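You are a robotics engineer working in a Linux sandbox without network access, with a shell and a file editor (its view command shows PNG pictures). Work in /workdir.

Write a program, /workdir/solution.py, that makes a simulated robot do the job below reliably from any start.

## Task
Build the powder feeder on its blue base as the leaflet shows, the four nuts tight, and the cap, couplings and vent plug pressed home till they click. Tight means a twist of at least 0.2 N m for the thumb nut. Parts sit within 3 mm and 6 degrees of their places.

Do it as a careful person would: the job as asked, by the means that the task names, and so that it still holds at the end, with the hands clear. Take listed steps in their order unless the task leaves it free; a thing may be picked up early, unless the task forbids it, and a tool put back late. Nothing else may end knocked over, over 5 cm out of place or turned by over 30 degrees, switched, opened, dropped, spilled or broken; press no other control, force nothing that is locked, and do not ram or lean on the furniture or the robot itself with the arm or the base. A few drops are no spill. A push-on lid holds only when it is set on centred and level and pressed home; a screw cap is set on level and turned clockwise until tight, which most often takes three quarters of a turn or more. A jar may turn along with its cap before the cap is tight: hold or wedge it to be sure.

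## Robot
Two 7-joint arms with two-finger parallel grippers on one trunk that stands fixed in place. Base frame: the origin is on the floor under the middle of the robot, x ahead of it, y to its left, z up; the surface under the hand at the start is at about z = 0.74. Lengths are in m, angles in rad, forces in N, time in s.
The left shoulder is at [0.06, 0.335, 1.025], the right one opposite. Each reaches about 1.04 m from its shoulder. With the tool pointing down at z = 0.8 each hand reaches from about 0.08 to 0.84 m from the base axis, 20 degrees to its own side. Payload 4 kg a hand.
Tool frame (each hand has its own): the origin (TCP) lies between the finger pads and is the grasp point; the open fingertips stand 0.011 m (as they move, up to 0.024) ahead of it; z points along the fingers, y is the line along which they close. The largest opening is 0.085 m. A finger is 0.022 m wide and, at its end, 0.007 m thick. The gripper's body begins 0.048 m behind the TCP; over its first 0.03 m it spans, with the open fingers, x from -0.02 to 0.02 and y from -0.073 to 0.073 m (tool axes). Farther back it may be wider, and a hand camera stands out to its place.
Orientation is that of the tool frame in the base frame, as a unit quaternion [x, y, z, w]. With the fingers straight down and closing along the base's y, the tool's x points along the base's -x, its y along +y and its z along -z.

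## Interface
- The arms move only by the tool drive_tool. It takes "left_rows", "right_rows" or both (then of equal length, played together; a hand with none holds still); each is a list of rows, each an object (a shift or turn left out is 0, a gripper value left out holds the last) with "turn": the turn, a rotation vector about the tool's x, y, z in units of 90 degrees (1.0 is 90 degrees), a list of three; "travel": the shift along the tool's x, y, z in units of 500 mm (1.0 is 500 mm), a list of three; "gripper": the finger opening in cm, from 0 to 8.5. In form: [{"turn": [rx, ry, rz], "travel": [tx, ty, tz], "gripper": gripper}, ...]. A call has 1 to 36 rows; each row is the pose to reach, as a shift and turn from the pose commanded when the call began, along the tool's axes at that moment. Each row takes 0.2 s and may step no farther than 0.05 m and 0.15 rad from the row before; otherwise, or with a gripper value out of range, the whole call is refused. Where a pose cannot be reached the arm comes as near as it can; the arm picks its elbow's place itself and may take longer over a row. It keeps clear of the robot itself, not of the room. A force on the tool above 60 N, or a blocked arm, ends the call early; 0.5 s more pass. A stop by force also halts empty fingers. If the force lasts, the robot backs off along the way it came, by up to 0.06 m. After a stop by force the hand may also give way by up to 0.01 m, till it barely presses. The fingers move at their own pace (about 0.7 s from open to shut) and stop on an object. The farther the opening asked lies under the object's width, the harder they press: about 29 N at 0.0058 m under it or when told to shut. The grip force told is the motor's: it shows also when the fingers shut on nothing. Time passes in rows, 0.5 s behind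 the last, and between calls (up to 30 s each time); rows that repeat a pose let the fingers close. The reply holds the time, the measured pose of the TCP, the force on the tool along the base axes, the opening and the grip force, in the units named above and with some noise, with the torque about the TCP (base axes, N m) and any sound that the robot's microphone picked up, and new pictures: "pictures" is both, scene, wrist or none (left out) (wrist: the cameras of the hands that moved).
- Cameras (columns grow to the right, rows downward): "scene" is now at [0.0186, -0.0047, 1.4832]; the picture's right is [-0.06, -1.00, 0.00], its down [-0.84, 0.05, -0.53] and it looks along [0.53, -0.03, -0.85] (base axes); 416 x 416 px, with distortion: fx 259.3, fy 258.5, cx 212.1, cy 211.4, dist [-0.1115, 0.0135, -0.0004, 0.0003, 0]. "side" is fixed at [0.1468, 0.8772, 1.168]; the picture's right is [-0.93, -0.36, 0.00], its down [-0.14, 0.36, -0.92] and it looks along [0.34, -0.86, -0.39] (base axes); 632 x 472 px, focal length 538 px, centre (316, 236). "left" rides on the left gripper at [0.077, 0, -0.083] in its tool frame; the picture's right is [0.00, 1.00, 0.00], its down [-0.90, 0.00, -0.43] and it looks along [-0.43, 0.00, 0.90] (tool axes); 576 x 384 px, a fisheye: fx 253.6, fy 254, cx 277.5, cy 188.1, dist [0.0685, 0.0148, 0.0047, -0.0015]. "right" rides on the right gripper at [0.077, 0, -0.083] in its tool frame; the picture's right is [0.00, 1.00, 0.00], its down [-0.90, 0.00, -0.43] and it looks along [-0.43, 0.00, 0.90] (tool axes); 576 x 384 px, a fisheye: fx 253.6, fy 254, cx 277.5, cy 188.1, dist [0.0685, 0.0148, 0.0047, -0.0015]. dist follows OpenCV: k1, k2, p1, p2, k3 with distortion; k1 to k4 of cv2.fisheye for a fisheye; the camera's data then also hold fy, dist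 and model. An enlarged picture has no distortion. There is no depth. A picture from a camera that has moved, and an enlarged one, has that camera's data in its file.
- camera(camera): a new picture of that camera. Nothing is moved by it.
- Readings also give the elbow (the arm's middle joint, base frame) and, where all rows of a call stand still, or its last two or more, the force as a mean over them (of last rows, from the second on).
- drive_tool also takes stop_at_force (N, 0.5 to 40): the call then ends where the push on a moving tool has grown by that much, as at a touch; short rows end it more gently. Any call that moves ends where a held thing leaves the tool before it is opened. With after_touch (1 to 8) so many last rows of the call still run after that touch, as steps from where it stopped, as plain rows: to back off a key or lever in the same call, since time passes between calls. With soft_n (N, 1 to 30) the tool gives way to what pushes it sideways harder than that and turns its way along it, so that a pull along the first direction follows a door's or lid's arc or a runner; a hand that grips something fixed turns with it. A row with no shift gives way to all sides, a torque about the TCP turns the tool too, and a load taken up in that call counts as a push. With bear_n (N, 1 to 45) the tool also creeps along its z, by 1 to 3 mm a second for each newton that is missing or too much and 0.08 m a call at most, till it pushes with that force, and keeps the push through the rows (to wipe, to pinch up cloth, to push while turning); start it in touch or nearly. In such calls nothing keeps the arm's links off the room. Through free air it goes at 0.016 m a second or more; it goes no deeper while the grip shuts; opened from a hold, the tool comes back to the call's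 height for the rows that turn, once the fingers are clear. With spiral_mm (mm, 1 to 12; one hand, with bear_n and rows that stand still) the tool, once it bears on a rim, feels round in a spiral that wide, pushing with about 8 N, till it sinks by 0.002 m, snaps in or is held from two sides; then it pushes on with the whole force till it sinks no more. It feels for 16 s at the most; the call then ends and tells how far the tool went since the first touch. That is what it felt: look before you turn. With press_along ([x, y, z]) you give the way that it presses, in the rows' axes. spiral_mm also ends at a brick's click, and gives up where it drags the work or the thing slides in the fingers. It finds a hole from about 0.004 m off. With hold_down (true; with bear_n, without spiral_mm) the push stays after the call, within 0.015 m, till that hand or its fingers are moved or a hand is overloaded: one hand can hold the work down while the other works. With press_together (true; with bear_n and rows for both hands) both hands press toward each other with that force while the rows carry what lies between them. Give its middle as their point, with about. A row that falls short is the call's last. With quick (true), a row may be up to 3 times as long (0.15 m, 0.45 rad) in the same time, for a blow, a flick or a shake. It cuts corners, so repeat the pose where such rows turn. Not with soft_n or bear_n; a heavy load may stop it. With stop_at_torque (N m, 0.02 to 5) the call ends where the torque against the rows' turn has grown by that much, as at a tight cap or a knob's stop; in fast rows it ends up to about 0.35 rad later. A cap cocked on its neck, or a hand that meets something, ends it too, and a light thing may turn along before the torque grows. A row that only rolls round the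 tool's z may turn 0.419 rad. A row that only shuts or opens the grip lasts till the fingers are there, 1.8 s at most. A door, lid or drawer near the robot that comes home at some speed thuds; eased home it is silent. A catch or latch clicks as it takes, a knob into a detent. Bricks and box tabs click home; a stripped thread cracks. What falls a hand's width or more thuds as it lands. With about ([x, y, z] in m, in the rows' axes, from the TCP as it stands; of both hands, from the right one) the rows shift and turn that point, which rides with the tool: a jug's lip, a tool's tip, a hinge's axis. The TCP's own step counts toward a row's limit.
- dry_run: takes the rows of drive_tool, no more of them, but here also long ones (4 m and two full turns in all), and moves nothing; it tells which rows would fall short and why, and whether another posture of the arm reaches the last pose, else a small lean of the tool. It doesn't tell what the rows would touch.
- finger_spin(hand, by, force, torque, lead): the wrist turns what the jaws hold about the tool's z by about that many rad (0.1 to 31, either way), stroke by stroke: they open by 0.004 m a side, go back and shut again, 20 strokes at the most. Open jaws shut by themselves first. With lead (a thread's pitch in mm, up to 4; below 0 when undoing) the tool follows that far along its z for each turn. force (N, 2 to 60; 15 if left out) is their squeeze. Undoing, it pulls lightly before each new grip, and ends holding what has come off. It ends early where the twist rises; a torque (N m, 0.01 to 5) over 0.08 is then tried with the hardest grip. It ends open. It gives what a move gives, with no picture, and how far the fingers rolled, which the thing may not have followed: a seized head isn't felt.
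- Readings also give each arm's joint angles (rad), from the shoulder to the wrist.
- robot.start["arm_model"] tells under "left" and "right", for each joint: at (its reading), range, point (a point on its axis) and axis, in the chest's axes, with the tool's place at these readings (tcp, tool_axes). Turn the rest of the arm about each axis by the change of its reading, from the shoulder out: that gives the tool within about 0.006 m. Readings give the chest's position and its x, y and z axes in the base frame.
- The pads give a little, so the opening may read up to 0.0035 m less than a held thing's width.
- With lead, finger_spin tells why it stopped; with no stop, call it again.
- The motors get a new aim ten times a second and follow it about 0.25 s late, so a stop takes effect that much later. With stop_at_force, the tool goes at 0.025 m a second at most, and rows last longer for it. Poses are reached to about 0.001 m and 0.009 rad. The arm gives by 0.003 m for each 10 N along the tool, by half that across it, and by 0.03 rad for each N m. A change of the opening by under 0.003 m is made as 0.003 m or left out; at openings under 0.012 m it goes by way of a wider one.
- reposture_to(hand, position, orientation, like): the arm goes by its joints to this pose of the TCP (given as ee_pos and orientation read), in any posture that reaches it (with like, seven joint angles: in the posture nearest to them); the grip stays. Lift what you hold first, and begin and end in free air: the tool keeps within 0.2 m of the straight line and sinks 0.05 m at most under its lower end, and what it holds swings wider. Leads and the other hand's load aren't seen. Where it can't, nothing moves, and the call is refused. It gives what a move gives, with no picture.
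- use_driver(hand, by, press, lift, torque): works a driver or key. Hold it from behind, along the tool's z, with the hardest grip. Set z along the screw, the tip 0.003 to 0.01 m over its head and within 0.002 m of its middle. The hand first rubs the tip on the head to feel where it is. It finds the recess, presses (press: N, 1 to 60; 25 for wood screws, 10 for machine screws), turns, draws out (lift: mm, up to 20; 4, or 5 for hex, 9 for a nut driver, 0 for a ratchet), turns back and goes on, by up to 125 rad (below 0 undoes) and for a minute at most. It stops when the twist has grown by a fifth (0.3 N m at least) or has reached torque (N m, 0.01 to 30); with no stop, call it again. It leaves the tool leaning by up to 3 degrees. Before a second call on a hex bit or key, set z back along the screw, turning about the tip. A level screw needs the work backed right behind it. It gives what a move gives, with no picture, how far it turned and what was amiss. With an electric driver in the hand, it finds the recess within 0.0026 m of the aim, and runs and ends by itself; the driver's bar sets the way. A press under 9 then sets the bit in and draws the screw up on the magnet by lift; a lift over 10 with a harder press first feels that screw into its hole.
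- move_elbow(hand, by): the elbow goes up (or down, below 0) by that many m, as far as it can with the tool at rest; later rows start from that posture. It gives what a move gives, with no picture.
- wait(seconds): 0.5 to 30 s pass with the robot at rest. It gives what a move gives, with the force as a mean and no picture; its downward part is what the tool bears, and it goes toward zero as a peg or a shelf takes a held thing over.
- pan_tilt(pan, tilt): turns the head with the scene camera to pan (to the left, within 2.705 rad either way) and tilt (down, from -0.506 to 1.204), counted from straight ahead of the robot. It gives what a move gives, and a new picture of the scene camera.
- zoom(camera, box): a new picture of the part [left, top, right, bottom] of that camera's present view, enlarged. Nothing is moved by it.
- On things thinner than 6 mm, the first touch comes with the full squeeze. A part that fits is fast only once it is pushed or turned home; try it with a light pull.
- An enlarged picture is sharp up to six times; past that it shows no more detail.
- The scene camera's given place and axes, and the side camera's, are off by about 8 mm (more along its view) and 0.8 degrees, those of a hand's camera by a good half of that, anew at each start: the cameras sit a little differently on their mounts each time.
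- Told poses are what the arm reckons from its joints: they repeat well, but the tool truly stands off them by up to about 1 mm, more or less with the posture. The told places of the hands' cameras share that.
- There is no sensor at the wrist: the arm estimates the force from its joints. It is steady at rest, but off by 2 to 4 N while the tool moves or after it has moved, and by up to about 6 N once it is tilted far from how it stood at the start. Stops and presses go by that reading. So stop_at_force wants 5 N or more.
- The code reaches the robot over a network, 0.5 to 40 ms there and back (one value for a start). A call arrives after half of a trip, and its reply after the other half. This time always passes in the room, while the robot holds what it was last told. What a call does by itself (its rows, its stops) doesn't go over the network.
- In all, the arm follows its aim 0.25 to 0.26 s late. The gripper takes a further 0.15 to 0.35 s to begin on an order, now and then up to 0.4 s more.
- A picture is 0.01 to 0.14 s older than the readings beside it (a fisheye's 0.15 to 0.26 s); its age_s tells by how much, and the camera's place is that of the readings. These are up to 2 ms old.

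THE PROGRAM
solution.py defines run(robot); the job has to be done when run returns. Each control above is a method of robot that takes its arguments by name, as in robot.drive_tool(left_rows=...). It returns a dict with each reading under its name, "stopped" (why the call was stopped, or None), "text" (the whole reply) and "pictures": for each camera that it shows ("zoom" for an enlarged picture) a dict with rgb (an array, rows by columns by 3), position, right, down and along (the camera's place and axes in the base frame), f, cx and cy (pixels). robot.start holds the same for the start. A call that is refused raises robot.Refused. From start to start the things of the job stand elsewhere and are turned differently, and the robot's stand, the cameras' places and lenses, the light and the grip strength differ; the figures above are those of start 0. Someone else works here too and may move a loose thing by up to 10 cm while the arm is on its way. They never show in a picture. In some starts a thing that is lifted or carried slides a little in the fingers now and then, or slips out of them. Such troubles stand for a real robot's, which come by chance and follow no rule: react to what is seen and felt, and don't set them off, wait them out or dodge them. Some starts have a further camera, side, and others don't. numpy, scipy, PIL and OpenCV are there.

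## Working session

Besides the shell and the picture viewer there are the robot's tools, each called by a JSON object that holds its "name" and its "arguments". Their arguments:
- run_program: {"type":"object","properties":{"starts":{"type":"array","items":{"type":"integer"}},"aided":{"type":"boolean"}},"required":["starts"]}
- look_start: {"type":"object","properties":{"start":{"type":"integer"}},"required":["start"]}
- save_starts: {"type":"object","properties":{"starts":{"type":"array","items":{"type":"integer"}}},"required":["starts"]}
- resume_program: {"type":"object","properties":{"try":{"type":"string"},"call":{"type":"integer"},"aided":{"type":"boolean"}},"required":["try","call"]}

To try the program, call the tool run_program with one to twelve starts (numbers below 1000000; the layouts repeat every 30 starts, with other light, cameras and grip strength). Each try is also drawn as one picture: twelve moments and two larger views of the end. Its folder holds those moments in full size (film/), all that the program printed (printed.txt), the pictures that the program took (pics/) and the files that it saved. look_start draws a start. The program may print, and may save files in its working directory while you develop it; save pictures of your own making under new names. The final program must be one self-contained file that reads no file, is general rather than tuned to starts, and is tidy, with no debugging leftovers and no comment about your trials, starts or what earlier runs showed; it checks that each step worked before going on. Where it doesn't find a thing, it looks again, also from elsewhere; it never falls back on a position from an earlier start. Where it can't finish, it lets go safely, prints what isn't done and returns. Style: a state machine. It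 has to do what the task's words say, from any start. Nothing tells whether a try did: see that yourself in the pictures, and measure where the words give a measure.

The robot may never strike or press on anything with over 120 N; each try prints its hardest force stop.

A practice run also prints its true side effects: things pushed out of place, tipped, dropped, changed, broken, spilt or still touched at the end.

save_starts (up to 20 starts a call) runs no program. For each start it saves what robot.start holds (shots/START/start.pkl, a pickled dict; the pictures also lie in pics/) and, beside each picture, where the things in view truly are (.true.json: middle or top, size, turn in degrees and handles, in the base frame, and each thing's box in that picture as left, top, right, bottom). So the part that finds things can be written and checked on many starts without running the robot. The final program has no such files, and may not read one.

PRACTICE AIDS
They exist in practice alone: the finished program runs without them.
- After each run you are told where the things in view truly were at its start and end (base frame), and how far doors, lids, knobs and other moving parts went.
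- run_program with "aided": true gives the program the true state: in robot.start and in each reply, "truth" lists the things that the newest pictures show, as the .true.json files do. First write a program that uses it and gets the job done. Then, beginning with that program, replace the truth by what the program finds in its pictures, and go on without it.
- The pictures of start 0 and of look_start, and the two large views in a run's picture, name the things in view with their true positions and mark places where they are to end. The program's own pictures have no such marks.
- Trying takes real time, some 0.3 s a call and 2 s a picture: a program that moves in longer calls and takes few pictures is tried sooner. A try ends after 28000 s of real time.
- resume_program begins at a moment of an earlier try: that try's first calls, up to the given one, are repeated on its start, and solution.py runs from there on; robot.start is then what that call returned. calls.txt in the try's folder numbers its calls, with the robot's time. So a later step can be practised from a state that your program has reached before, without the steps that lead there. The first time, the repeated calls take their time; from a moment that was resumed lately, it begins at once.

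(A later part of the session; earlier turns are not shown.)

```bash
cd /workdir; cat src/50_planner.py
```

```text
# ---------------------------------------------------------------------------
# Planning
# ---------------------------------------------------------------------------


class Setback(Exception):
    """A step did not go as it should."""


class Finish(enum.Enum):
    """What is done with a part once it is on its seat."""

    PARK = enum.auto()
    SET = enum.auto()
    CLICK = enum.auto()
    RUN_DOWN = enum.auto()
    SCREW = enum.auto()


STEEPEST = {Finish.PARK: 71 * DEG, Finish.SET: 46 * DEG, Finish.CLICK: 36 * DEG}
TILTS = np.array([0, 10, -10, 18, -18, 25, -25, 30, -30, 37, -37, 45, -45, 55, 65]) * DEG
BITE, SKIM, SOCKET_DROP = 8.0, 1.5, 4.0
HOVER, BERTH, IN_VIEW = 14.0, 14.0, 25.0
HOP_COST = 2.6


@dataclass(frozen=True, eq=False)
class Seat:
    """A place for a part, on a receiver or else on the table.

    The part sinks into it by entry, rests on the spot as rest tells, and is let go drop above it.
    """

    receiver: Thing
    spot: np.ndarray
    entry: float
    finish: Finish
    rest: np.ndarray = field(default_factory=frame)
    drop: float = 0.0

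    @property
    def pose(self):
        return (self.spot if self.receiver is None else self.receiver.pose @ self.spot) @ self.rest

    @property
    def goal(self):
        return raised(self.pose, self.drop)

    @property
    def mouth(self):
        return place(self.goal) + self.entry * Z

    def spun(self, angle):
        return replace(self, spot=self.spot @ turn_z(angle))


@dataclass(frozen=True, eq=False)
class Hold:
    """A part at the pose start between the fingers; held is its pose in the tool's frame."""

    width: float
    start: np.ndarray
    held: np.ndarray
    cost: float = 0.0


@dataclass(frozen=True, eq=False)
class Hop:
    """One arm's taking of a thing and putting it on a seat."""

    cost: float
    arm: Arm = None
    thing: Thing = None
    hold: Hold = None
    seat: Seat = None

    @property
    def take(self):
        return self.thing.pose @ inverse(self.hold.held)

    @property
    def put(self):
        return self.seat.goal @ inverse(self.hold.held)


def cheapest(hops):
    return min(hops, key=lambda hop: hop.cost, default=Hop(math.inf))


def grip_lines(kind, pose):
    """Each grip, the part's pose to go with it, its line's pose, and how far its two touches lie aside."""
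    for grip in kind.grips:
        spun = pose @ turn_z(grip.spin)
        yield grip, pose if kind.turns else spun, spun @ shift(0, grip.offset, grip.height), 0.0
    if abs(pose[2, 2]) > 0.7:
        return
    points = apply(pose, kind.model.corners)
    for yaw in np.arange(0, 180, 15) * DEG:
        local = apply(turn_z(-yaw), points)
        near, far = (local[side * local[:, 1] > (side * local[:, 1]).max() - 0.5].mean(0) for side in (-1, 1))
        width, aside = local[:, 1].max() - local[:, 1].min(), np.linalg.norm((far - near)[::2])
        for offset in (0, -4, 4, -8, 8) if width < WIDEST - 10 and aside < 0.4 * width else ():
            line = turn_z(yaw) @ frame((near + far) / 2 + offset * X)
            yield Grip(width, 0, 0, rough=True), pose, line, aside / 2 + abs(offset)


def holds(kind, pose, seat):
    """The ways to hold a part that keep the fingertips clear where it is and on the seat."""
    for grip, start, line, aside in grip_lines(kind, pose):
        closing, up_there = line[:3, 1], start[:3, :3] @ seat.rest[2, :3]
        if max(abs(closing[2]), abs(closing @ up_there)) > 0.15:
            continue
        if grip.rough and (seat.receiver or up_there[2] < 0.95):
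            continue
        points, tip = apply(start, kind.model.corners), fingertip(grip.width)
        floors = [(up, place(start) @ up + grip.floor - drop if start[:3, 2] @ up > 0.9
                   else (points @ up).min() + SKIM) for up, drop in ((up_there, seat.drop), (Z, 0.0))]
        for side, tilt in itertools.product((-90 * DEG, 90 * DEG), TILTS):
            tool = pointing_down(place(line), math.atan2(closing[1], closing[0]) + side, tilt) @ shift(z=BITE - tip)
            for up, floor in floors:
                lowest = (apply(tool, [(-PAD_WIDTH / 2, 0, tip), (PAD_WIDTH / 2, 0, tip)]) @ up).min()
                tool = frame(up * max(floor - lowest, 0)) @ tool
            x, _, z = apply(inverse(tool), place(line))
            bite = min(tip - z, PAD_WIDTH / 2 - abs(x) - aside)
            if bite > -1 and tool[:3, 2] @ up_there < 0:
                weak = (max(3 - bite, 0) / 2.5) ** 2 * (3 if seat.finish is Finish.CLICK else 1)
                cost = weak + 0.5 * tilt ** 2 + 0.5 * tilt ** 4 + 2 * grip.rough
                yield Hold(grip.width, start, inverse(tool) @ start, cost)


def gap_to(model, pose, points):
    """How near a shape comes to points, as far as it matters."""
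    local = apply(inverse(pose), points)
    near = np.all((local > model.low - IN_VIEW) & (local < model.high + IN_VIEW), axis=1)
    return model.distance(local[near]).min(initial=IN_VIEW)


class Planner:
    """Plans grips and ways among the things on the table, but for the one at hand."""

    def __init__(self, world, arms, shunned, thing=None):
        self.world, self.arms, self.shunned, self.thing = world, arms, shunned, thing
        self.shapes, self.cloud = world.shapes(thing), world.cloud(thing)
        self.costs = {}

    # Room

    def room_at_work(self, tool, opening):
        """The room around a hand whose fingertips skim what they work on."""
        hand = hand_model(round(opening))
        corners = apply(tool, hand.corners)
        beside = self.cloud[self.cloud[:, 2] > corners[:, 2].min() - 0.5]
        return min(gap_to(hand, tool, beside), corners[hand.corners[:, 2] < -40, 2].min() - TABLE_Z - 2,
                   self.world.extent[1][0] - corners[:, 0].max())

    def room_on_way(self, arm, tool, opening):
        """The room around a hand and its load."""
        room = IN_VIEW
        for model, pose in [(hand_model(round(opening)), np.eye(4)), *([arm.load] if arm.load else [])]:
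            corners = apply(tool @ pose, model.corners)
            near = self.cloud[self.cloud[:, 2] > corners[:, 2].min() - IN_VIEW]
            room = min(room, gap_to(model, tool @ pose, near), corners[:, 2].min() - TABLE_Z,
                       self.world.extent[1][0] - corners[:, 0].max() + BERTH)
        return room

    def opening_for(self, tool, width):
        """The opening that shares the room between the part and its neighbours."""
        return width + 2 * max((2, 3.5, 5, 7), key=lambda gap: min(gap, self.room_at_work(tool, width + 2 * gap)))

    def share_hidden(self, arm, tool, point, but=None):
        """How much of a point's surroundings other things hide from the camera."""
        shapes = [shape for shape in self.shapes if but is None or shape[1] is not but.pose]
        return hidden(place(tool @ arm.mount), circle(point + 2 * Z, 12, 10, fewest=8)[0], shapes).mean()

    def hindrance(self, arm, tool, width, point, but=None):
        """The cost of working at a pose: for lack of room or sight, and for earlier failures."""
        key = (arm.side, round(width), *np.round(tool[:3, 3]), *np.round(20 * tool[:3, :3]).ravel())
        if key not in self.costs:
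            room = self.room_at_work(tool, width + 4)
            self.costs[key] = math.inf if room < 0.8 else (
                (max(12 - room, 0) / 6) ** 2 + 2 * self.share_hidden(arm, raised(tool, 25), point, but)
                + sum(1.5 for other, pose in self.shunned if other is arm and apart(pose, tool) < 50))
        return self.costs[key]

    # Hops

    def hop(self, pose, seat, bound=math.inf, in_hand=None):
        """The cheapest hop of the thing from a pose, or from the hand, to a seat."""
        kind, best = self.thing.kind, Hop(bound)
        arms, options = ([in_hand.arm], [in_hand.hold]) if in_hand else (self.arms, list(holds(kind, pose, seat)))
        if not options:
            return Hop(math.inf)
        turns = kind.turns if seat.receiver and kind.turns else 24
        seats = [seat.spun(2 * math.pi * k / turns) for k in range(turns)]
        grasps = np.array([inverse(hold.held) for hold in options])
        takes = np.array([hold.start for hold in options]) @ grasps
        puts = np.array([seat.goal for seat in seats]) @ grasps[:, None]
        tilt = np.arccos(np.clip(-puts[..., 2, 2], -1, 1))
        tilt_cost = np.where(tilt < STEEPEST.get(seat.finish, 6 * DEG) + 5 * DEG * bool(in_hand),
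                             (0.8 if seat.finish is Finish.PARK else 2.5) * tilt ** 2, np.inf)
        costs = np.array([tilt_cost + arm.effort(puts) + 0.1 * (arm.miss(arm.parked) < 20) for arm in arms])
        if not in_hand:
            costs += np.array([arm.effort(takes) + [hold.cost for hold in options] for arm in arms])[..., None]
        middle = apply(pose, kind.model.middle)
        for a, h, s in zip(*np.unravel_index(np.argsort(costs, axis=None), costs.shape)):
            cost, width = costs[a, h, s], options[h].width
            if cost >= best.cost:
                break
            cost += 0 if in_hand else self.hindrance(arms[a], takes[h], width, middle)
            if cost < best.cost:
                cost += self.hindrance(arms[a], puts[h, s], width, seats[s].mouth, seat.receiver)
            if cost < best.cost:
                best = Hop(cost, arms[a], self.thing, options[h], seats[s])
        return best if best.arm else Hop(math.inf)

    def free_spots(self):
        """Places on the table with room for the thing, where both arms reach well."""
        free = self.world.table
        cells = np.round((self.cloud[:, :2] - GROUND[0, 0, :2]) / CELL).astype(int)
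        free[tuple(np.clip(cells, 0, np.array(free.shape) - 1).T)] = False
        spare = CELL * ndimage.distance_transform_edt(free) - self.thing.kind.model.radius
        inland = CELL * ndimage.distance_transform_edt(self.world.table)
        worth = (2 * np.minimum(spare, 55) + np.minimum(inland, 130)
                 - np.linalg.norm((GROUND[..., :2] - (440, 0)) * (0.7, 0.5), axis=2))
        worth[spare < 12] = -np.inf
        spots = []
        while len(spots) < 7 and worth.max() > -np.inf:
            spots.append(GROUND[np.unravel_index(worth.argmax(), worth.shape)].astype(float))
            worth[np.linalg.norm(GROUND - spots[-1], axis=2) < 90] = -np.inf
        return spots

    def stopovers(self, pose):
        """Seats on which the thing can wait for a new grip; none on which it rests less well."""
        kind, rack = self.thing.kind, self.world.rack
        taken = [thing.middle for thing in self.world.things if thing.loose and thing is not self.thing]
        seats = [Seat(rack, socket, RACK_TOP - socket[2, 3] - SOCKET_DROP, Finish.PARK, drop=SOCKET_DROP)
                 for socket, spot in zip(kind.sockets, self.world.sockets(kind))
                 if all(np.linalg.norm((middle - place(spot))[:2]) > 25 for middle in taken)]
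        rests = [rest for rest in kind.rests[kind.tippy:] if rest[2, 2] > max(pose[2, 2], -0.5) - 0.4]
        return seats + [Seat(None, level(spot), 3.0, Finish.PARK, rest) for rest in rests for spot in self.free_spots]

    def way(self, pose, seat, hops, bound=math.inf, in_hand=None):
        """The first hop of the cheapest way to a seat, with the cost of the whole way."""
        best = self.hop(pose, seat, bound, in_hand)
        for stopover in self.stopovers(pose) if hops > 1 else ():
            left = min(best.cost, bound) - HOP_COST
            first = self.hop(pose, stopover, left, in_hand) if left > 0 else Hop(math.inf)
            if first.arm:
                rest = self.way(first.seat.pose, seat, hops - 1, left - first.cost)
                best = cheapest([best, replace(first, cost=first.cost + HOP_COST + rest.cost)])
        return best

    def aside(self, in_hand=None):
        """The cheapest hop that takes the thing to any stopover."""
        best = Hop(math.inf)
        for stopover in self.stopovers(self.thing.pose):
            best = cheapest([best, self.hop(self.thing.pose, stopover, best.cost, in_hand)])
        return best

    # Ways through the air

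    def lookout(self, spot):
        """The arm and pose for a wide look at a spot of the table; None if there is none."""
        options = []
        for arm, (tilt, ahead), height in itertools.product(self.arms, ((10 * DEG, -22), (28 * DEG, 150)), (405, 470)):
            axes = pointing_down((0, 0, 0), 0, tilt)
            pose = frame((spot[0] - ahead, spot[1], TABLE_Z + height) - apply(axes, place(TOLD_MOUNT))) @ axes
            cost = arm.effort(pose) + tilt + height / 100 + bool(arm.load) + 0.3 * (arm.outward * spot[1] < 0)
            if cost < math.inf and self.room_on_way(arm, pose, WIDEST) > BERTH:
                options.append((cost, arm, pose))
        return min(options, key=lambda option: option[0])[1:] if options else None

    def viewpoint(self, arm, tool, point, opening, but=None):
        """A pose from which the camera sees a point from another side than from the tool's pose."""
        sight, options = point - place(tool @ arm.mount), []
        for share, spin, distance in itertools.product((0, 0.5, 1), np.arange(-150, 181, 30) * DEG,
                                                       (165, 195, 230, 280, 340)):
            axes = frame(axes=(turn_z(spin) @ straightened(tool, share))[:3, :3])
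            pose = frame(point - apply(axes, place(arm.mount) + distance * Z)) @ axes
            parallax = angle_between(axes[:3, 2], sight)
            options.append((0.4 * share + 0.6 * abs(spin) + distance / 120 + max(0.5 - parallax, 0) * 10, pose))
        poses = np.array([pose for _, pose in options])
        costs = np.array([cost for cost, _ in options]) + 0.5 * arm.effort(poses)
        best, least = None, math.inf
        for cost, pose in sorted(zip(costs, poses), key=lambda option: option[0]):
            if cost < least and self.room_on_way(arm, pose, opening) > BERTH + 2:
                cost += 3 * self.share_hidden(arm, pose, point, but)
                if cost < least:
                    best, least = pose, cost
        if best is None:
            raise Setback("there is no place to look from")
        return best

    def route(self, arm, goal, opening):
        """The lowest free way to a pose: up, across and down."""
        start, goal = arm.pose, arm.within_reach(goal)
        needs = [min(BERTH, self.room_on_way(arm, end, opening) - 2.5) for end in (start, goal)]
        strain = max(1.0, arm.strain(np.array([start, goal])).max())
        roll = max(LAST_ROLL, arm.farthest_roll([start]) + 0.05)
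        for excess, height, share in itertools.product((0.12, 0.7), (0, 25, 55, 90, 130, 180, 240, 310), (0, 1)):
            z = height + min(start[2, 3], goal[2, 3])
            ends = [raised(end, max(z - end[2, 3], 0)) for end in (start, goal)]
            up, down = (self.leg(arm, a, b) for a, b in ((start, ends[0]), (ends[1], goal)))
            across = self.crossing(arm, ends[0], ends[1], share)
            path = up + up[-1:] + across + across[-1:] * bool(down) + down
            if arm.strain(np.array(path)).max() < strain + excess and arm.farthest_roll(path) < roll and all(
                    self.room_on_way(arm, pose, opening) >= need
                    for poses, need in ((across[:-1], BERTH), (up, needs[0]), (across[-1:] + down, needs[1]))
                    for pose in poses):
                return [pose for a, b in zip([start, *path], path) for pose in between(a, b, ROW_SHIFT + 8)]
        raise Setback("there is no free way for the hand")

    def aloft(self, arm, ends):
        """Poses over two ends, high enough for a swing by the joints, and within the arm's range."""
        line = np.linspace(place(ends[0]), place(ends[1]), 5)
        near = (np.linalg.norm((self.cloud[:, None] - line)[..., :2], axis=2) < 280).any(1)
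        z = self.cloud[near, 2].max(initial=TABLE_Z + 110) + 85 + (arm.load[0].high[2] if arm.load else 0)
        found = []
        for end in ends:
            over, home = (raised(pose, max(z, end[2, 3]) - pose[2, 3]) for pose in (end, arm.parked))
            found.append(next((pose for pose in [over, *between(over, home)] if arm.strain(pose) < 0.97), home))
        return found

    @staticmethod
    def leg(arm, start, end):
        return [arm.within_reach(pose) for pose in between(start, end)] if apart(start, end) > 1 else []

    @staticmethod
    def crossing(arm, start, end, share):
        """A way that keeps the hand's roll within its range, with that share of the lean taken out."""
        a, b = straightened(start, share), straightened(end, share)
        paths = [between(start, a)[:-1] + between(a, b, extra_roll=extra)[:-1] + between(b, end)
                 for extra in (0, -2 * math.pi, 2 * math.pi)]
        return [arm.within_reach(pose) for pose in min(paths, key=arm.farthest_roll)]
```

```bash
cd /workdir; sed -n 1,290p src/60_job.py
```

```text
# ---------------------------------------------------------------------------
# The job
# ---------------------------------------------------------------------------


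@dataclass(frozen=True)
class Step:
    """A part, what takes it, its place there, how far it sinks in, and how it is finished."""

    part: str
    receiver: str
    spot: tuple
    entry: float
    finish: Finish = Finish.SET


def nut_step(corner, finish=Finish.SCREW):
    return Step("nut", "cover", (*CORNERS[corner], 10), 15, finish)


# The first nut is only run down, since alone it would lever the cover up; a second round tightens all four.
STEPS = (
    Step("glide ring", "base", (0, 0, 35), 38),
    Step("disc", "base", (0, 0, 45), 28),
    Step("cap", "base", (0, 0, 64.4), 8.6, Finish.CLICK),
    Step("chamber ring", "base", (0, 0, 30), 22),
    Step("cover", "base", (0, 0, 82), 25),
    nut_step(0, Finish.RUN_DOWN),
    *[nut_step(corner) for corner in (1, 2, 3, 0, 2, 3, 1)],
    Step("black shoe", "cover", (36, -4, -31), 41),
    Step("white shoe", "cover", (-36, -4, -31), 41),
    Step("yellow coupling", "cover", (17, -44, 1), 9, Finish.CLICK),
    Step("green coupling", "cover", (-17, -44, 1), 9, Finish.CLICK),
    Step("funnel", "cover", (0, 30, 13), 19),
    Step("stirrer", "funnel", (0, 0, 6.4), 49.6),
    Step("sight tube", "funnel", (0, 0, 46), 33.4),
    Step("sieve", "sight tube", (0, 0, 46), 10),
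    Step("lid", "sieve", (0, 0, 12), 8),
    Step("vent plug", "lid", (0, 0, 11), 9, Finish.CLICK),
)

SURVEY_SPOTS = ((408, -430), (408, -140), (790, -140), (790, -430), (408, 470), (408, 160), (790, 160), (790, 470))
MORE_SPOTS = tuple(itertools.product((330, 600, 830), (-570, -285, 10, 315, 620)))
SEEN = 0.36
SEAT_TOLERANCE, LEAN_TOLERANCE = 2.2, 4 * DEG
PITCH, THREAD_START, NUT_GAP, NUT_TORQUE = 1.25, 7.2, 0.9, 0.35
SETBACKS_PER_STEP, ROUNDS_PER_STEP = 9, 30


class State(enum.Enum):
    SURVEY = enum.auto()
    CHOOSE = enum.auto()
    SEARCH = enum.auto()
    INSPECT = enum.auto()
    PICK = enum.auto()
    ALIGN = enum.auto()
    INSERT = enum.auto()
    PRESS = enum.auto()
    SCREW = enum.auto()
    RELEASE = enum.auto()
    VERIFY = enum.auto()
    RECOVER = enum.auto()
    PUT_AWAY = enum.auto()
    FINISH = enum.auto()
    DONE = enum.auto()


class Job:
    """The state machine. Each state is a method that returns the next state."""

    def __init__(self, robot):
        self.robot, self.world = robot, World()
        self.arms = [Arm(robot, side) for side in ("left", "right")]
        self.steps = list(STEPS)
        self.arm = self.hop = None
        self.views, self.shunned = [], []
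        self.setbacks = self.rounds = self.searches = 0
        self.surveyed = self.home = self.regrip = False

    def run(self):
        state = State.SURVEY
        while state is not State.DONE:
            try:
                state = getattr(self, state.name.lower())()
            except (Setback, self.robot.Refused) as trouble:
                print(f"Setback in {state.name.lower()}: {trouble}")
                self.setbacks += 1
                state = State.RECOVER if self.setbacks < SETBACKS_PER_STEP + 3 else State.FINISH

    # States

    def survey(self):
        """Calibrates the hand cameras and finds everything on the table."""
        seen = []
        for arm in self.arms:
            arm.reposture(arm.parked)
        for spot in SURVEY_SPOTS:
            views = self.visit(spot)
            if views:
                seen.append((self.arm, views))
                if self.arm.mount_support < 0.85:
                    self.arm.calibrate()
        for arm in self.arms:
            own = [view for other, views in seen if other is arm for view in views]
            if not own:
                raise Setback(f"the {arm.side} hand saw nothing")
            arm.wood = wood_tint(own)
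            for view in own:
                view.wood = arm.wood
                view.set_mount(arm.mount)
        stations = [Station(views) for _, views in seen]
        self.world.extent, self.world.leaflet = table_extent(stations), find_leaflet(stations)
        self.world.find_missing(stations, PLAUSIBLE)
        self.surveyed, self.setbacks = True, 0
        return State.SEARCH if self.world.missing() else State.CHOOSE

    def choose(self):
        """Plans the next hop of the first step that is not done."""
        if not self.steps:
            return State.FINISH
        step, world = self.steps[0], self.world
        kind = KINDS[step.part]
        seat = Seat(world.named(step.receiver), frame(step.spot), step.entry, step.finish)
        loose = [thing for thing in world.things if thing.kind is kind and thing.loose]
        self.home, self.rounds = False, self.rounds + 1
        if self.rounds > ROUNDS_PER_STEP:
            raise Setback(f"the {kind.name} gets no nearer to its seat")
        if seat.receiver.lost:
            return State.SEARCH
        if self.holding():
            planner, hop = self.planner(self.hop.thing), Hop(math.inf)
            if self.hop.thing.kind is kind and not self.regrip:
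                hop = planner.way(self.hop.thing.pose, seat, 2, in_hand=self.hop)
            return self.adopt(hop if hop.arm else planner.aside(self.hop), State.ALIGN)
        if fitted := world.fitted_at(kind, seat.pose):
            return self.adopt(self.planner(fitted).hop(seat.pose, seat), State.ALIGN)
        if not loose:
            return State.SEARCH
        return self.adopt(self.first_hop(loose, seat), State.INSPECT)

    def search(self):
        """Looks for what is missing: first where it was last seen, then from ever farther places."""
        world = self.world
        hints = [thing.middle[:2] for thing in world.missing() if thing.pose is not None]
        others = sorted(MORE_SPOTS + SURVEY_SPOTS,
                        key=lambda spot: np.linalg.norm(spot - hints[0]) if hints else 0)
        least = PLAUSIBLE if self.searches else LIKELY
        self.searches += 1
        for spot in hints + others:
            if views := self.visit(spot):
                station = Station(views)
                world.review(station)
                world.find_missing([station], least)
            if not world.missing():
                self.searches = 0
                return State.CHOOSE
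        if self.searches > 2:
            self.setbacks = SETBACKS_PER_STEP
        raise Setback("not found: " + ", ".join(thing.kind.name for thing in world.missing()))

    def inspect(self):
        """Takes a close look at the part that is to be picked."""
        hop, arm, thing = self.hop, self.arm, self.hop.thing
        opening = min(hop.hold.width + 14, WIDEST)
        self.go(arm, self.planner().viewpoint(arm, hop.take, thing.middle, opening, thing), opening)
        self.views = self.look_at(thing, self.grip_point())
        station, known = Station(self.views[:1]), self.world.shapes(thing)
        yaws = np.arange(-24, 25, 3) * DEG if thing.kind.turns or not thing.upright else [0]
        find = station.judge(thing.kind, self.fit(thing, self.views, lattice(6, 0.75), yaws), known)
        if find.score < CERTAIN:
            higher = lattice((3, 3, 24), 1, (X, Y, thing.sight))
            higher = higher[higher[:, 2] > TABLE_Z - 2 - thing.heights[0]]
            other = best_find([station.follow(thing.kind, thing.middle, thing.heights[0], known),
                               station.judge(thing.kind, self.fit(thing, self.views, higher, yaws), known)])
            find = other if other.score > find.score + 0.1 else find
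        if find.score < PLAUSIBLE:
            self.world.mirages.append((thing.kind, thing.middle))
            self.world.lose(thing)
            raise Setback(f"the {thing.kind.name} is not where it was")
        self.world.found(thing, find.pose)
        thing.eye = station.eye
        return State.PICK if apart(find.pose, hop.hold.start) < 35 else State.CHOOSE

    def pick(self):
        hop, arm, thing = self.hop, self.arm, self.hop.thing
        model, width = thing.kind.model, hop.hold.width
        opening = self.planner(thing).opening_for(hop.take, width)
        depth = thing.heights[1] - apply(hop.take, finger_shadow(width).corners)[:, 2].min()
        self.travel(arm, raised(hop.take, depth + HOVER), opening)
        if not self.confirm(thing, self.grip_point()):
            raise Setback(f"the {thing.kind.name} has moved")
        if arm.miss(raised(hop.take, depth + HOVER)) > 4:
            arm.move(raised(hop.take, depth + HOVER))
        if self.sink(hop.take, (depth + 3, 0)) > 2.5:
            self.shunned.append((arm, hop.take))
            raise Setback(f"the fingers met something at the {thing.kind.name}")
        arm.set_opening(0)
        views = arm.look(thing.middle, model.radius + 6)
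        held = inverse(views[0].tool) @ thing.pose
        held[1, 3] = hop.hold.held[1, 3]
        others = self.world.shapes(thing)
        pose = polish(model, views[0].tool @ held, views, (1, 1, 0, 0, 0, thing.yaw_play), others)
        if not max(width - 4.5, 1) < arm.opening < width + 2.5:
            self.shunned.append((arm, hop.take))
            arm.set_opening(opening)
            raise Setback(f"the fingers did not close on the {thing.kind.name}")
        thing.held = True
        self.note_load(inverse(views[0].tool) @ pose)
        arm.move(raised(arm.pose, 35), step=12)
        self.check_load()
        return State.ALIGN

    def align(self):
        """Measures the receiver from two sides and the part in the hand, and ends over the seat."""
        arm, seat = self.arm, self.hop.seat
        opening = None if arm.load else min(self.hop.hold.width + 10, WIDEST)
        if seat.receiver:
            self.go(arm, self.planner().viewpoint(arm, self.hover(), seat.mouth, opening or arm.opening,
                                                  seat.receiver), opening)
            self.views = self.look_at(seat.receiver, seat.mouth)
            yaws = np.arange(-3, 3.1, 1) * DEG if seat.receiver.kind.turns else [0]
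            pose = self.fit(seat.receiver, self.views, lattice(6, 0.75), yaws)
            if support(seat.receiver.kind.model, pose, self.views, self.world.shapes(seat.receiver)) < SEEN:
                self.world.lose(seat.receiver)
                raise Setback(f"the {seat.receiver.kind.name} is not where it was")
            self.world.found(seat.receiver, pose)
        (self.travel if seat.receiver else self.go)(arm, self.hover(), opening)
        if arm.load and self.measure_load() > 5:
            return State.CHOOSE
        if seat.receiver and not self.confirm(seat.receiver, seat.mouth):
            self.shunned.append((arm, self.hop.put))
            raise Setback(f"the {seat.receiver.kind.name} is not seen well")
        if arm.load:
            return State.INSERT
        return State.PRESS if seat.finish is Finish.CLICK else State.SCREW

    def insert(self):
        """Lowers the part into its seat, feeling for the hole if it does not go in."""
        arm, seat = self.arm, self.hop.seat
        enough = {Finish.PARK: 3.0, Finish.SET: 2.6, Finish.CLICK: seat.entry - 1.3}.get(seat.finish, THREAD_START + 2)
        end = {Finish.PARK: -1.5, Finish.SET: -1.0, Finish.CLICK: 0.0}.get(seat.finish, THREAD_START - 1)
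        arm.clicked = False
        left = self.sink(self.hop.put, (seat.entry + 7, seat.entry + 4, seat.entry + 1.5, end))
        if left > enough:
            self.measure_load()
            left = self.sink(self.hop.put, (end,))
        if enough < left < seat.entry + 2 and seat.receiver:
            arm.press(12, spiral_mm=3)
            left = arm.pose[2, 3] - self.hop.put[2, 3]
        self.check_load()
        if left > enough:
            self.shunned.append((arm, self.hop.put))
            self.regrip = self.setbacks % 3 == 2
            raise Setback(f"the {self.hop.thing.kind.name} stays {left:.0f} mm above its seat")
        if seat.finish in (Finish.SCREW, Finish.RUN_DOWN):
            self.let_go(raised(seat.pose, THREAD_START))
            self.hop.thing.thread_left = THREAD_START
            return State.SCREW
        return State.PRESS if seat.finish is Finish.CLICK else State.RELEASE

    def press(self):
        """Presses the part home: in the grip, or with the shut fingertips if that did not do."""
        arm, thing = self.arm, self.hop.thing
        if not arm.load:
            arm.set_opening(0)
            tip = apply(arm.pose, (np.clip(-40 * arm.pose[2, 0], -8, 8), 0, fingertip(0)))
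            top = apply(thing.pose, Z * thing.kind.model.high[2])
            self.sink(frame(top - tip) @ arm.pose, (HOVER, 0))
        for force in (22, 32) if arm.load else (28, 40):
            if not arm.clicked:
                arm.press(force)
        self.home = arm.clicked or not arm.load
        return State.RELEASE

    def screw(self):
        """Turns a nut down its stud, and on till it is tight unless it is only to be run down.

        The count of turns tells how far the nut has to go, as long as the pictures bear it out.
        """
        arm, nut, run_down = self.arm, self.hop.thing, self.hop.seat.finish is Finish.RUN_DOWN
        tight = False
        for _ in range(9):
            height = self.measure_nut()
            if abs(height - nut.thread_left) > 2.3:
                nut.thread_left = height
            if nut.thread_left < (NUT_GAP + 0.2 if run_down and not tight else SEAT_TOLERANCE if tight else -math.inf):
                return State.RELEASE
            tip = Z * (3.5 + fingertip(2 * NUT.high[0]))
```

```bash
cd /workdir; sed -n 290,560p src/60_job.py; cat dev/lg.sh dev/hooks.py dev/subsets.py dev/spy.py
```

```text
            tip = Z * (3.5 + fingertip(2 * NUT.high[0]))
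            self.sink(frame(place(nut.pose) + tip, straightened(arm.pose)[:3, :3]), (0,))
            if tight:
                rolled = -abs(arm.spin(-4, lead=-PITCH, force=30, torque=NUT_TORQUE + 0.2))
                arm.set_opening(40)
            else:
                wanted = (nut.thread_left - NUT_GAP) / PITCH * 2 * math.pi if run_down else 20
                rolled = arm.spin(min(wanted, 20), lead=PITCH, force=15, torque=NUT_TORQUE)
            nut.thread_left = max(nut.thread_left - rolled / (2 * math.pi) * PITCH, 0.0)
            nut.fitted, tight = True, not tight and "torque asked" in (arm.stopped or "")
        raise Setback("a nut does not come tight")

    def release(self):
        arm, thing, finish = self.arm, self.hop.thing, self.hop.seat.finish
        if arm.load:
            self.let_go(self.hop.seat.pose)
        depth = thing.heights[1] - apply(arm.pose, finger_shadow(arm.opening).corners)[:, 2].min()
        arm.move(raised(arm.pose, max(depth, 0) + HOVER + 4), step=12)
        if finish in (Finish.SCREW, Finish.RUN_DOWN):
            return self.next_step()
        return State.CHOOSE if finish is Finish.PARK else State.VERIFY

    def verify(self):
        """Checks that the part sits in its place, from a second place if need be."""
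        arm, thing, seat = self.arm, self.hop.thing, self.hop.seat
        model, others = thing.kind.model, self.world.shapes(thing)
        views, grid = [], Z * np.arange(-1.8, seat.entry + 2, 0.6)[:, None]
        for second in (False, True):
            if second:
                self.travel(arm, self.planner().viewpoint(arm, arm.pose, thing.middle, arm.opening, thing))
                grid = (grid[:, None] + lattice(4.5, 0.9)).reshape(-1, 3)
            views += arm.look(thing.middle, model.radius + 8)
            pose = refit(model, seat.pose, views, grid, (0.4, 0.4, 1, 0.02, 0.02, thing.yaw_play), others)
            seen, height = support(model, pose, views, others) > SEEN, pose[2, 3] - seat.pose[2, 3]
            seated = seen and abs(height) < SEAT_TOLERANCE and angle_between(pose[:3, 2], Z) < LEAN_TOLERANCE
            if seated:
                break
        thing.pose, thing.lost = seat.pose if seated else pose, not seen
        thing.fitted = seated or seen and seat.finish is Finish.CLICK and height < seat.entry - 1.3
        if not seated:
            raise Setback(f"the {thing.kind.name} does not sit in its place")
        if not self.home and seat.finish is Finish.CLICK:
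            raise Setback(f"the {thing.kind.name} has not clicked")
        return self.next_step()

    def recover(self):
        """Lifts the hand clear, then tries again or gives up."""
        if self.arm:
            depth = self.hover()[2, 3] - self.arm.pose[2, 3] if self.hop and self.near_seat() else 0
            self.arm.move(raised(self.arm.pose, max(depth, 30)), step=12)
            self.check_load()
        if self.setbacks >= SETBACKS_PER_STEP:
            return State.PUT_AWAY if self.holding() else State.FINISH
        return State.CHOOSE if self.surveyed else State.SURVEY

    def put_away(self):
        """Sets down what the hand holds."""
        self.adopt(self.planner(self.hop.thing).aside(self.hop), None)
        self.go(self.arm, self.hover())
        self.sink(self.hop.put, (-1.5,))
        self.release()
        return State.FINISH

    def finish(self):
        for arm in self.arms:
            try:
                if arm.load:
                    self.arm = arm
                    self.sink(raised(arm.pose, TABLE_Z - arm.pose[2, 3]), (0,))
                    self.let_go(arm.pose @ arm.load[1])
                self.travel(arm, arm.parked)
            except (Setback, self.robot.Refused) as trouble:
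                print(f"The {arm.side} hand stays where it is: {trouble}")
        undone = dict.fromkeys(step.part for step in self.steps)
        print("Not done: " + ", ".join(undone) if undone else "The feeder is built.")
        return State.DONE

    # Planning

    def planner(self, thing=None):
        return Planner(self.world, self.arms, self.shunned, thing)

    def first_hop(self, things, seat):
        """The first hop toward a seat; it clears away whatever lies on the part or hems it in."""
        best = Hop(math.inf)
        for hops in (1, 2, 3):
            for thing in things if best.cost > (hops - 1) * (HOP_COST + 1.5) else ():
                extra = HOP_COST * bool(self.world.burden(thing))
                hop = self.planner(thing).way(thing.pose, seat, hops, best.cost - extra)
                best = cheapest([best, replace(hop, cost=hop.cost + extra)])
        if best.arm:
            burden = self.world.burden(best.thing)
            return self.planner(burden).aside() if burden else best
        neighbours = [other for other in self.world.things if other.loose and other is not things[0]]
        neighbours.sort(key=lambda other: np.linalg.norm(other.middle - things[0].middle) - other.kind.model.radius)
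        return cheapest([self.planner(other).aside() for other in neighbours[:1]])

    def adopt(self, hop, state):
        if not hop.arm:
            self.shunned = []
            raise Setback("there is no grip for the part")
        self.hop, self.arm = hop, hop.arm
        if state is State.INSPECT:
            hop.thing.pose = hop.hold.start
        return state

    def next_step(self):
        self.steps.pop(0)
        self.setbacks, self.rounds, self.shunned = 0, 0, []
        return State.CHOOSE

    def holding(self):
        return any(arm.load for arm in self.arms)

    def hover(self):
        return raised(self.hop.put, self.hop.seat.entry + HOVER)

    def near_seat(self):
        return np.linalg.norm((place(self.arm.pose) - place(self.hop.put))[:2]) < 15

    def grip_point(self):
        return apply(self.hop.take, Z * (fingertip(self.hop.hold.width) - BITE))

    # Moving

    def go(self, arm, goal, opening=None):
        """Takes one hand to a pose with its arm in the usual posture, and the other hand out of the way."""
        for other in self.arms:
            if other is not arm and other.miss(other.parked) > 20:
                self.travel(other, other.parked)
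        self.travel(arm, goal, opening)
        if arm.twisted:
            self.untwist(arm, goal)
            self.travel(arm, goal)

    def travel(self, arm, goal, opening=None):
        goal = arm.within_reach(goal)
        for attempt in range(3):
            if attempt == 2 or attempt and arm.twisted:
                self.untwist(arm, goal)
            self.follow_route(arm, goal, opening)
            if arm.miss(goal) < 4:
                return
        self.shunned.append((arm, goal))
        raise Setback(f"the {arm.side} arm does not reach its goal")

    def follow_route(self, arm, goal, opening=None):
        arm.drive(self.planner().route(arm, goal, max(opening or 0, arm.opening)), opening)
        self.check_load()
        if arm.stopped:
            raise Setback(f"the {arm.side} arm was stopped: {arm.stopped}")

    def untwist(self, arm, goal):
        """Rises clear of everything and swings to the usual posture over a goal."""
        start, end = self.planner().aloft(arm, (arm.pose, goal))
        self.follow_route(arm, start)
        if arm.pose[2, 3] > start[2, 3] - 15:
            arm.reposture(end)
            self.check_load()

    def sink(self, goal, heights):
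        """Lowers the hand gently through heights above a pose; gives how far above it the hand ends."""
        for height in heights:
            if not self.arm.creep(raised(goal, height)):
                break
        return self.arm.pose[2, 3] - goal[2, 3]

    def note_load(self, held):
        """Records the pose of the part in the hand."""
        self.hop = replace(self.hop, hold=replace(self.hop.hold, held=held))
        self.hop.arm.load = self.hop.thing.kind.model, held

    def check_load(self):
        for arm in self.arms:
            if arm.load and arm.opening < max(self.hop.hold.width - 5, 1):
                thing = self.hop.thing
                thing.pose, thing.held, thing.lost, arm.load = arm.pose @ arm.load[1], False, True, None
                raise Setback(f"the {thing.kind.name} slipped out of the fingers")

    def let_go(self, pose):
        arm, thing = self.arm, self.hop.thing
        arm.set_opening(self.planner(thing).opening_for(arm.pose, self.hop.hold.width))
        thing.pose, thing.held, arm.load, self.regrip = pose, False, None, False

    # Measuring

    def visit(self, spot):
        """Four views that cover the table around a spot."""
        lookout = self.planner().lookout(spot)
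        if lookout is None:
            return []
        self.arm, pose = lookout
        self.go(self.arm, pose, None if self.arm.load else WIDEST)
        return [view for dx, dy in itertools.product((-107, 107), (-100, 100))
                for view in self.arm.look((spot[0] + dx, spot[1] + dy, TABLE_Z), 140)]

    def look_at(self, thing, point):
        """A view of a whole thing and, of a large one, a closer view around a point."""
        radius = thing.kind.model.radius
        return self.arm.look(thing.middle, radius + 10) + (self.arm.look(point, 34) if radius > 45 else [])

    def fit(self, thing, views, grid, yaws=(0,)):
        lean = 0.0 if thing.upright else 0.04
        return refit(thing.kind.model, thing.pose, views, grid, (2, 2, 2, lean, lean, thing.yaw_play),
                     self.world.shapes(thing), [Z * yaw for yaw in yaws])

    def confirm(self, thing, point):
        """Takes a thing's pose from the earlier views and new ones; False if they do not agree."""
        sight = unit(point - self.views[0].eye)
        views = self.look_at(thing, point)
        for reach in (4, 30):
            pose = self.fit(thing, self.views + views, lattice(reach, 0.6, [sight]))
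            if support(thing.kind.model, pose, views, self.world.shapes(thing)) > SEEN:
                self.world.found(thing, pose)
                return True
        return False

    def measure_load(self):
        """Finds the part's pose in the hand; gives how far it has slid."""
        arm, kind, hold = self.arm, self.hop.thing.kind, self.hop.hold
        model, others = kind.model, self.world.shapes()
        views = arm.look(apply(arm.pose @ hold.held, model.middle), model.radius + 10, past_load=False)
        tool, spin = views[0].tool, 0.02 * bool(kind.turns)
        axes, pivot = tool[:3, :3], apply(tool, Z * (fingertip(hold.width) - BITE))
        pose = polish(model, tool @ hold.held, views, (0.3, 0.3, 0.1, 0.002, 0.02, spin), others, axes=axes)
        fit = support(model, pose, views, others)
        grid = lattice((8, 9), 0.8, (unit(np.cross(axes[:, 1], Z)), Z)) - 7 * Z
        angles = np.arange(-20, 20.1, min(100 / model.radius, 4))[:, None] * DEG
        for axis in (axes[:, 1], pose[:3, 2])[:1 + bool(kind.turns)]:
            slid = refit(model, pose, views, grid, (1, 0.3, 1, 0.002, 0.05, spin), others, angles * axis, axes, pivot)
            if (slid_fit := support(model, slid, views, others)) > fit + 0.12:
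                pose, fit = slid, slid_fit
        if fit < SEEN + (-0.06 if kind.paint == "clear" else 0.04) and self.hop.seat.finish is not Finish.PARK:
            self.regrip = True
            raise Setback(f"the {kind.name} does not sit well in the hand")
        self.note_load(inverse(tool) @ pose)
        return apart(hold.held, self.hop.hold.held)

    def measure_nut(self):
        """How high the nut stands over the cover."""
        nut, cover, seat = self.hop.thing, self.world.cover, self.hop.seat
        views, others = self.look_at(cover, place(seat.pose) + 10 * Z), self.world.shapes(cover)
        pose = refit(COVER, cover.pose, views, lattice(6, 0.75), (1, 1, 0, 0, 0, 0.03), others,
                     np.arange(-4, 4.1, 1)[:, None] * DEG * Z)
        if support(COVER, pose, views, others) < SEEN:
            raise Setback("the cover is not seen well")
        self.world.found(cover, pose)
        views, others = views[-1:], self.world.shapes(nut)
        pose = refit(NUT, seat.pose, views, Z * np.arange(-4, 17, 0.5)[:, None], (0.3, 0.3, 1, 0, 0, 0), others)
        if support(NUT, pose, views, others) < SEEN - 0.06:
            if not nut.fitted:
                self.world.lose(nut)
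            raise Setback("the nut is not seen on its stud")
        height = pose[2, 3] - seat.pose[2, 3]
        nut.pose = raised(seat.pose, height)
        return height


def run(robot):
    Job(robot).run()
#!/bin/bash
# lg.sh run start pattern nlines [width]: condensed log
grep -A$4 -m1 -- "$3" /workdir/runs/$(printf %03d $1)_start$2/log.txt | grep -v "${NOT:- truth }" | grep -vE "${ALL:+NOMATCH}"'^[0-9]+ [0-9]+s   drive . n[0-9]+ +(\{.stop_at_force.: 10.0\} )?\[[^]]*\] F \[[^]]*\] w[0-9.]+ g[0-9]+ j \[[^]]*\] $' | grep -vE '^[0-9]+ [0-9]+s [A-Z]+ ' | sed -e "s/{'stop_at_force': 10.0}/sf/; s/the force on the tool changed by as much as was asked.*/FORCE/; s/ j \[[^]]*\]//; s/{'hand'[^}]*orientation[^}]*}//; s/  */ /g" | cut -c1-${5:-190}
# ---- development hooks
cv2.setNumThreads(1)
def desc(a, p):
    return 'd%.0f t%.0f s%.2f' % (np.linalg.norm(a.to_wrist(p)), np.sign(p[2, 0])*angle_between(p[:3, 2], -Z)/DEG, a.strain(p))
def mname(m):
    return next((k.name for k in KINDS.values() if k.model is m), 'pads')
_support = support
def support(model, pose, views, others=()):
    s = _support(model, pose, views, others); f = sys._getframe(1); who = f.f_code.co_name
    if who == 'judge' and f.f_back.f_code.co_name == 'inspect': who = 'inspect'
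    if who in ('inspect', 'align', 'verify', 'confirm', 'measure_load', 'measure_nut', 'pick', 'check_feeder') and views:
        log(f' {who} {mname(model)} sup {s:.2f}', show(pose), f'eye {np.linalg.norm(views[0].eye-place(pose)):.0f}')
        ims = [draw(v, [(model, pose)], others) for v in views[-2:]]
        Spy.k += 1; cv2.imwrite(f'd_{Spy.k:04d}_{Spy.n}_{who}_{mname(model).replace(" ", "")}.jpg', np.hstack(ims)[..., ::-1], [1, 80])
    return s
Spy.k = 0
_assign = World.assign
def assign(self, search, finds, least):
    _assign(self, search, finds, least)
    for t in self.things:
        for f in finds:
            if f.pose is t.pose: log(f' found {t.kind.name} {f.score:.2f}', t.middle, 'lean %.0f yaw %.0f' % (angle_between(t.pose[:3, 2], Z)/DEG, heading(t.pose)/DEG))
World.assign = assign
class DevJob(Job):
    def run(self):
        for st in State:
            if st is not State.DONE: setattr(self, st.name.lower(), self.wrap(st.name, getattr(self, st.name.lower())))
        Job.run(self)
    def wrap(self, name, f):
        def call():
            log(name, self.steps[0].part if self.steps else '', f'cpu {time.process_time():.0f}', 'swivel', *['%.0f' % (a.swivel()/DEG) for a in self.arms])
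            try: return f()
            except (Setback, self.robot.Refused) as e:
                log('!!! SETBACK', name, self.steps[0].part if self.steps else '', e); raise
        return call
    def survey(self):
        r = Job.survey(self)
        for a in self.arms: log(' mount', a.side, '%.2f' % a.mount_support, place(a.mount)-place(TOLD_MOUNT), rotvec(a.mount@inverse(TOLD_MOUNT))/DEG)
        log(' table', *self.world.extent, 'leaflet', None if self.world.leaflet is None else place(self.world.leaflet), 'missing', [t.kind.name for t in self.world.missing()])
        pickle.dump(({i: t.pose for i, t in enumerate(self.world.things)}, self.world.extent, self.world.leaflet), open('world.pkl', 'wb'))
        pickle.dump({a.side: (a.mount, a.wood, a.camera_offset) for a in self.arms}, open('mounts.pkl', 'wb'))
        return r
    def adopt(s, hop, state):
        r = Job.adopt(s, hop, state); h = s.hop; pl = s.planner(h.thing); w = h.hold.width
        rooms = pl.room_at_work(h.take, w+4), pl.room_at_work(h.put, w+4)
        log(f'>> {h.thing.kind.name} {h.arm.side[0]} {h.seat.finish.name} {"rack" if h.seat.receiver is s.world.rack else ""} c{h.cost:.1f} hc{h.hold.cost:.1f} w{w:.0f} | {desc(h.arm,h.take)} room {rooms[0]:.0f} | {desc(h.arm,h.put)} room {rooms[1]:.0f}')
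        return r
    def note_load(s, held):
        old = s.hop.hold.held; Job.note_load(s, held)
        log(' load', place(held)-place(old), rotvec(held@inverse(old))/DEG)
    def sink(s, goal, heights):
        left = Job.sink(s, goal, heights); e = inverse(goal)@s.arm.pose
        log(f' sink left {left:.1f} xy', (place(s.arm.pose)-place(goal))[:2], 'rot', rotvec(e)/DEG)
        return left
def which_start(robot):
    return int(os.getcwd().split('start')[-1])
def prepare(job, start): pass
def run(robot):
    import resource, traceback
    start = which_start(robot); log('start', start, os.getcwd())
    job = DevJob(Spy(robot)); prepare(job, start)
    try: job.run()
    except Exception:
        log(traceback.format_exc()); raise
    finally: log('END cpu %.0f rss %d' % (time.process_time(), resource.getrusage(0).ru_maxrss/1024))
def prepare(job, start):
    if start in (36, 51, 42, 33):
        job.steps = list(STEPS[-6:])
        survey = job.survey
        def first():
            r = survey(); job.world.base.fitted = False; job.world.cover.fitted = True; return r
        job.survey = first
import pickle, time, sys, os
np.set_printoptions(precision=2, suppress=True, linewidth=200)
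_LOG = open('log.txt', 'w')
class Spy:
    "logs every call"
    n = 0; t = 0.0; truth = {}
    def __init__(s, robot):
        s.robot = robot; s.start = robot.start; s.Refused = robot.Refused
        if 'left' not in s.start.get('pictures', {}):
            s.start = {**pickle.load(open('/workdir/shots/0/start.pkl','rb')), **{k: v for k, v in robot.wait(seconds=0.5).items() if k != 'pictures'}}
    def __getattr__(s, name):
        f = getattr(s.robot, name)
        def call(**kw):
            r = f(**kw); Spy.n += 1; Spy.t = r.get('time', Spy.t)
            for th in r.get('truth') or []:
                c = np.r_[1000*np.array(th['centre']), th.get('yaw', 0), th.get('tilt', 0)]; old = Spy.truth.setdefault(th['name'], [])
                if not any(np.abs(c-o).max() < 1.5 for o in old[-4 if 'nut' in th['name'] else -1:]):
                    if old and Spy.t > 100: log('   truth', th['name'], c)
                    old.append(c)
            if name in ('zoom', 'camera'): return r
            h = 'left' if 'left_rows' in kw or kw.get('hand') == 'left' else 'right' if 'right_rows' in kw or kw.get('hand') == 'right' else None
            opts = {k: (v if not isinstance(v, list) else np.round(v, 3).tolist()) for k, v in kw.items() if not k.endswith('_rows')}
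            if name == 'dry_run':
                log('  dry', h, r['text'][:300].replace('\n', ' | ')); return r
            known = ('time', 'left_', 'right_', 'chest', 'head pan', 'left joints', 'right joints')
            extra = ' | '.join(l for l in r['text'].split('\n') if l and not l.startswith(known))
            if h:
                log(f"  {name[:5]} {h[0]} n{len(kw.get(h+'_rows', []))}", opts or '', 1000*np.array(r[h+'_ee_pos']), 'F', np.array(r[h+'_wrist_force']),
                    'w%.1f g%.0f' % (1000*r[h+'_grip_width'], r[h+'_grasp_force']), 'j', np.array(r[h+'_joint angles']).round(1), extra)
            elif extra: log('  ', name, extra)
            return r
        return call
def log(*a):
    print(f'{Spy.n} {Spy.t:.0f}s', *a, file=_LOG, flush=True)
def show(pose):
    r = rotvec(pose)/DEG
    return f'{place(pose)} z-axis{pose[:2,2]/DEG} yaw {heading(pose)/DEG:.1f}'
def draw(view, things, others=(), name=None):
    im = view.rgb.copy()
    for m, p in things:
        o = Outline(view, m, p, [t for t in things if t[1] is not p]+list(others))
        if not len(o): continue
        off, w = o.offsets(3)
        for u, a, b in zip(o.uv, off, w):
            cv2.circle(im, (int(u[0]), int(u[1])), 1, (0, 255, 0) if b > 0.2 and abs(a) < 1.5 else (255, 0, 255), -1)
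    if name: cv2.imwrite(f'd_{Spy.n:04d}_{name}.jpg', im[..., ::-1])
    return im
```

```bash
cd /workdir; grep -n "^86[0-9] \|^85[5-9] " runs/019_start35/log.txt | cut -c1-330; ls runs/019_start35 | grep -v "^d_" ; ls runs/019_start35 | grep "_8[56][0-9]_"
```

```text
1110:855 1754s    truth hopper lid [ 641.  113.  964. -172.    1.]
1111:855 1754s   drive r n3 {'stop_at_force': 10.0} [638.7 110.8 986. ] F [ 0.5  0.2 -1.9] w55.2 g31 j [ 0.5  0.9 -0.6  0.7  0.5  1.3 -0.1] 
1112:856 1755s    truth hopper lid [ 641.  113.  962. -172.    1.]
1113:856 1755s   drive r n1 {'stop_at_force': 10.0} [638.8 110.8 984.1] F [ 0.7 -0.2 -1.3] w55.2 g32 j [ 0.4  0.9 -0.6  0.7  0.5  1.3 -0.1] 
1114:857 1756s    truth hopper lid [ 641.  113.  958. -172.    1.]
1115:857 1756s   drive r n2 {'stop_at_force': 10.0} [638.5 111.3 980.7] F [ 0.6 -0.9 -2.8] w55.2 g32 j [ 0.4  0.9 -0.6  0.7  0.5  1.3 -0.1] 
1116:858 1757s    truth hopper lid [ 641.  113.  949. -172.    0.]
1117:858 1757s   drive r n4 {'stop_at_force': 10.0} [638.6 110.7 971.9] F [1.6 0.8 0.9] w55.2 g31 j [ 0.4  0.9 -0.6  0.8  0.5  1.2 -0.1] 
1118:858 1757s  sink left 0.6 xy [-0.19 -0.29] rot [-0.02  0.49  0.07]
1119:858 1757s RELEASE lid cpu 103 swivel 4 30
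1120:859 1759s   drive r n1  [638.7 110.5 971.8] F [ 2.   0.6 -0.3] w70.4 g0 j [ 0.4  0.9 -0.6  0.8  0.5  1.2 -0.1] 
1121:860 1760s   drive r n3  [638.8 111.1 995.3] F [ 0.7 -0.1 -0.8] w70.4 g0 j [ 0.5  0.9 -0.6  0.7  0.5  1.3 -0.1] 
1122:860 1760s VERIFY lid cpu 103 swivel 4 31
1123:862 1761s  verify lid sup 0.72 [641.08 113.15 939.71] z-axis[ 0.25 -0.55] yaw 43.2 eye 157
1124:862 1761s CHOOSE vent plug cpu 103 swivel 4 31
1125:862 1761s >> vent plug r PARK  c9.3 hc0.0 w18 | d588 t10 s0.14 room 5 | d529 t10 s0.15 room 25
1126:862 1761s INSPECT vent plug cpu 119 swivel 4 31
1127:863 1781s    truth stirrer cone [642. 112. 878. -61.   0.]
1128:863 1781s    truth sight tube [641. 102. 910. 141.  41.]
1129:863 1781s    truth powder sieve [579. -60. 750.  34. 180.]
1130:863 1781s    truth hopper lid [  571. -1312.    29.   -87.    90.]
1131:863 1781s   drive r n12  [ 584.7 -139.4  823.9] F [ 1.4 -0.3  0.5] w32.4 g0 j [-0.1  0.9 -0.7  1.5  0.6  0.8  0.5] heard: thud, thud, thud, thud
1132:864 1782s    truth hopper lid [  598. -1861.    28.    93.    90.]
1133:865 1782s    truth hopper lid [  598. -1866.    28.    93.    90.]
1134:865 1782s  inspect vent plug sup 0.10 [614.5  -67.68 748.91] z-axis[-3.2  57.21] yaw -86.8 eye 162
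1135:865 1782s  inspect vent plug sup 0.17 [609.42 -72.8  762.9 ] z-axis[-2.36 57.25] yaw -87.4 eye 148
1136:865 1782s !!! SETBACK INSPECT vent plug the vent plug is not where it was
1137:865 1782s RECOVER vent plug cpu 120 swivel 4 32
1138:866 1784s    truth hopper lid [  641. -2689.    28.   -87.    90.]
1139:866 1784s   drive r n3  [ 585.3 -139.4  853.4] F [ 1.2  0.  -0.7] w32.4 g0 j [-0.1  0.8 -0.7  1.5  0.5  0.9  0.5] 
1140:866 1784s CHOOSE vent plug cpu 120 swivel 4 32
1141:866 1784s SEARCH vent plug cpu 120 swivel 4 32
1142:867 1787s    truth hopper lid [  699. -3739.    28.   -87.    90.]
1143:867 1787s   drive r n10  [ 578.8  -54.9 1049.9] F [ 0.9  0.  -0.9] w85.2 g0 j [ 0.3  0.6 -0.4  1.1  0.3  1.4 -0.7] 
1144:868 1788s    truth hopper lid [  721. -4092.    28.   -86.    90.]
1145:869 1788s    truth hopper lid [  721. -4095.    28.   -86.    90.]
calls.txt
film
film.png
log.txt
mounts.pkl
pics
printed.txt
solution.py
world.pkl
d_0224_850_align_sieve.jpg
d_0225_853_measure_load_lid.jpg
d_0226_853_measure_load_lid.jpg
d_0227_854_confirm_sieve.jpg
d_0228_862_verify_lid.jpg
d_0229_865_inspect_ventplug.jpg
d_0230_865_inspect_ventplug.jpg
```

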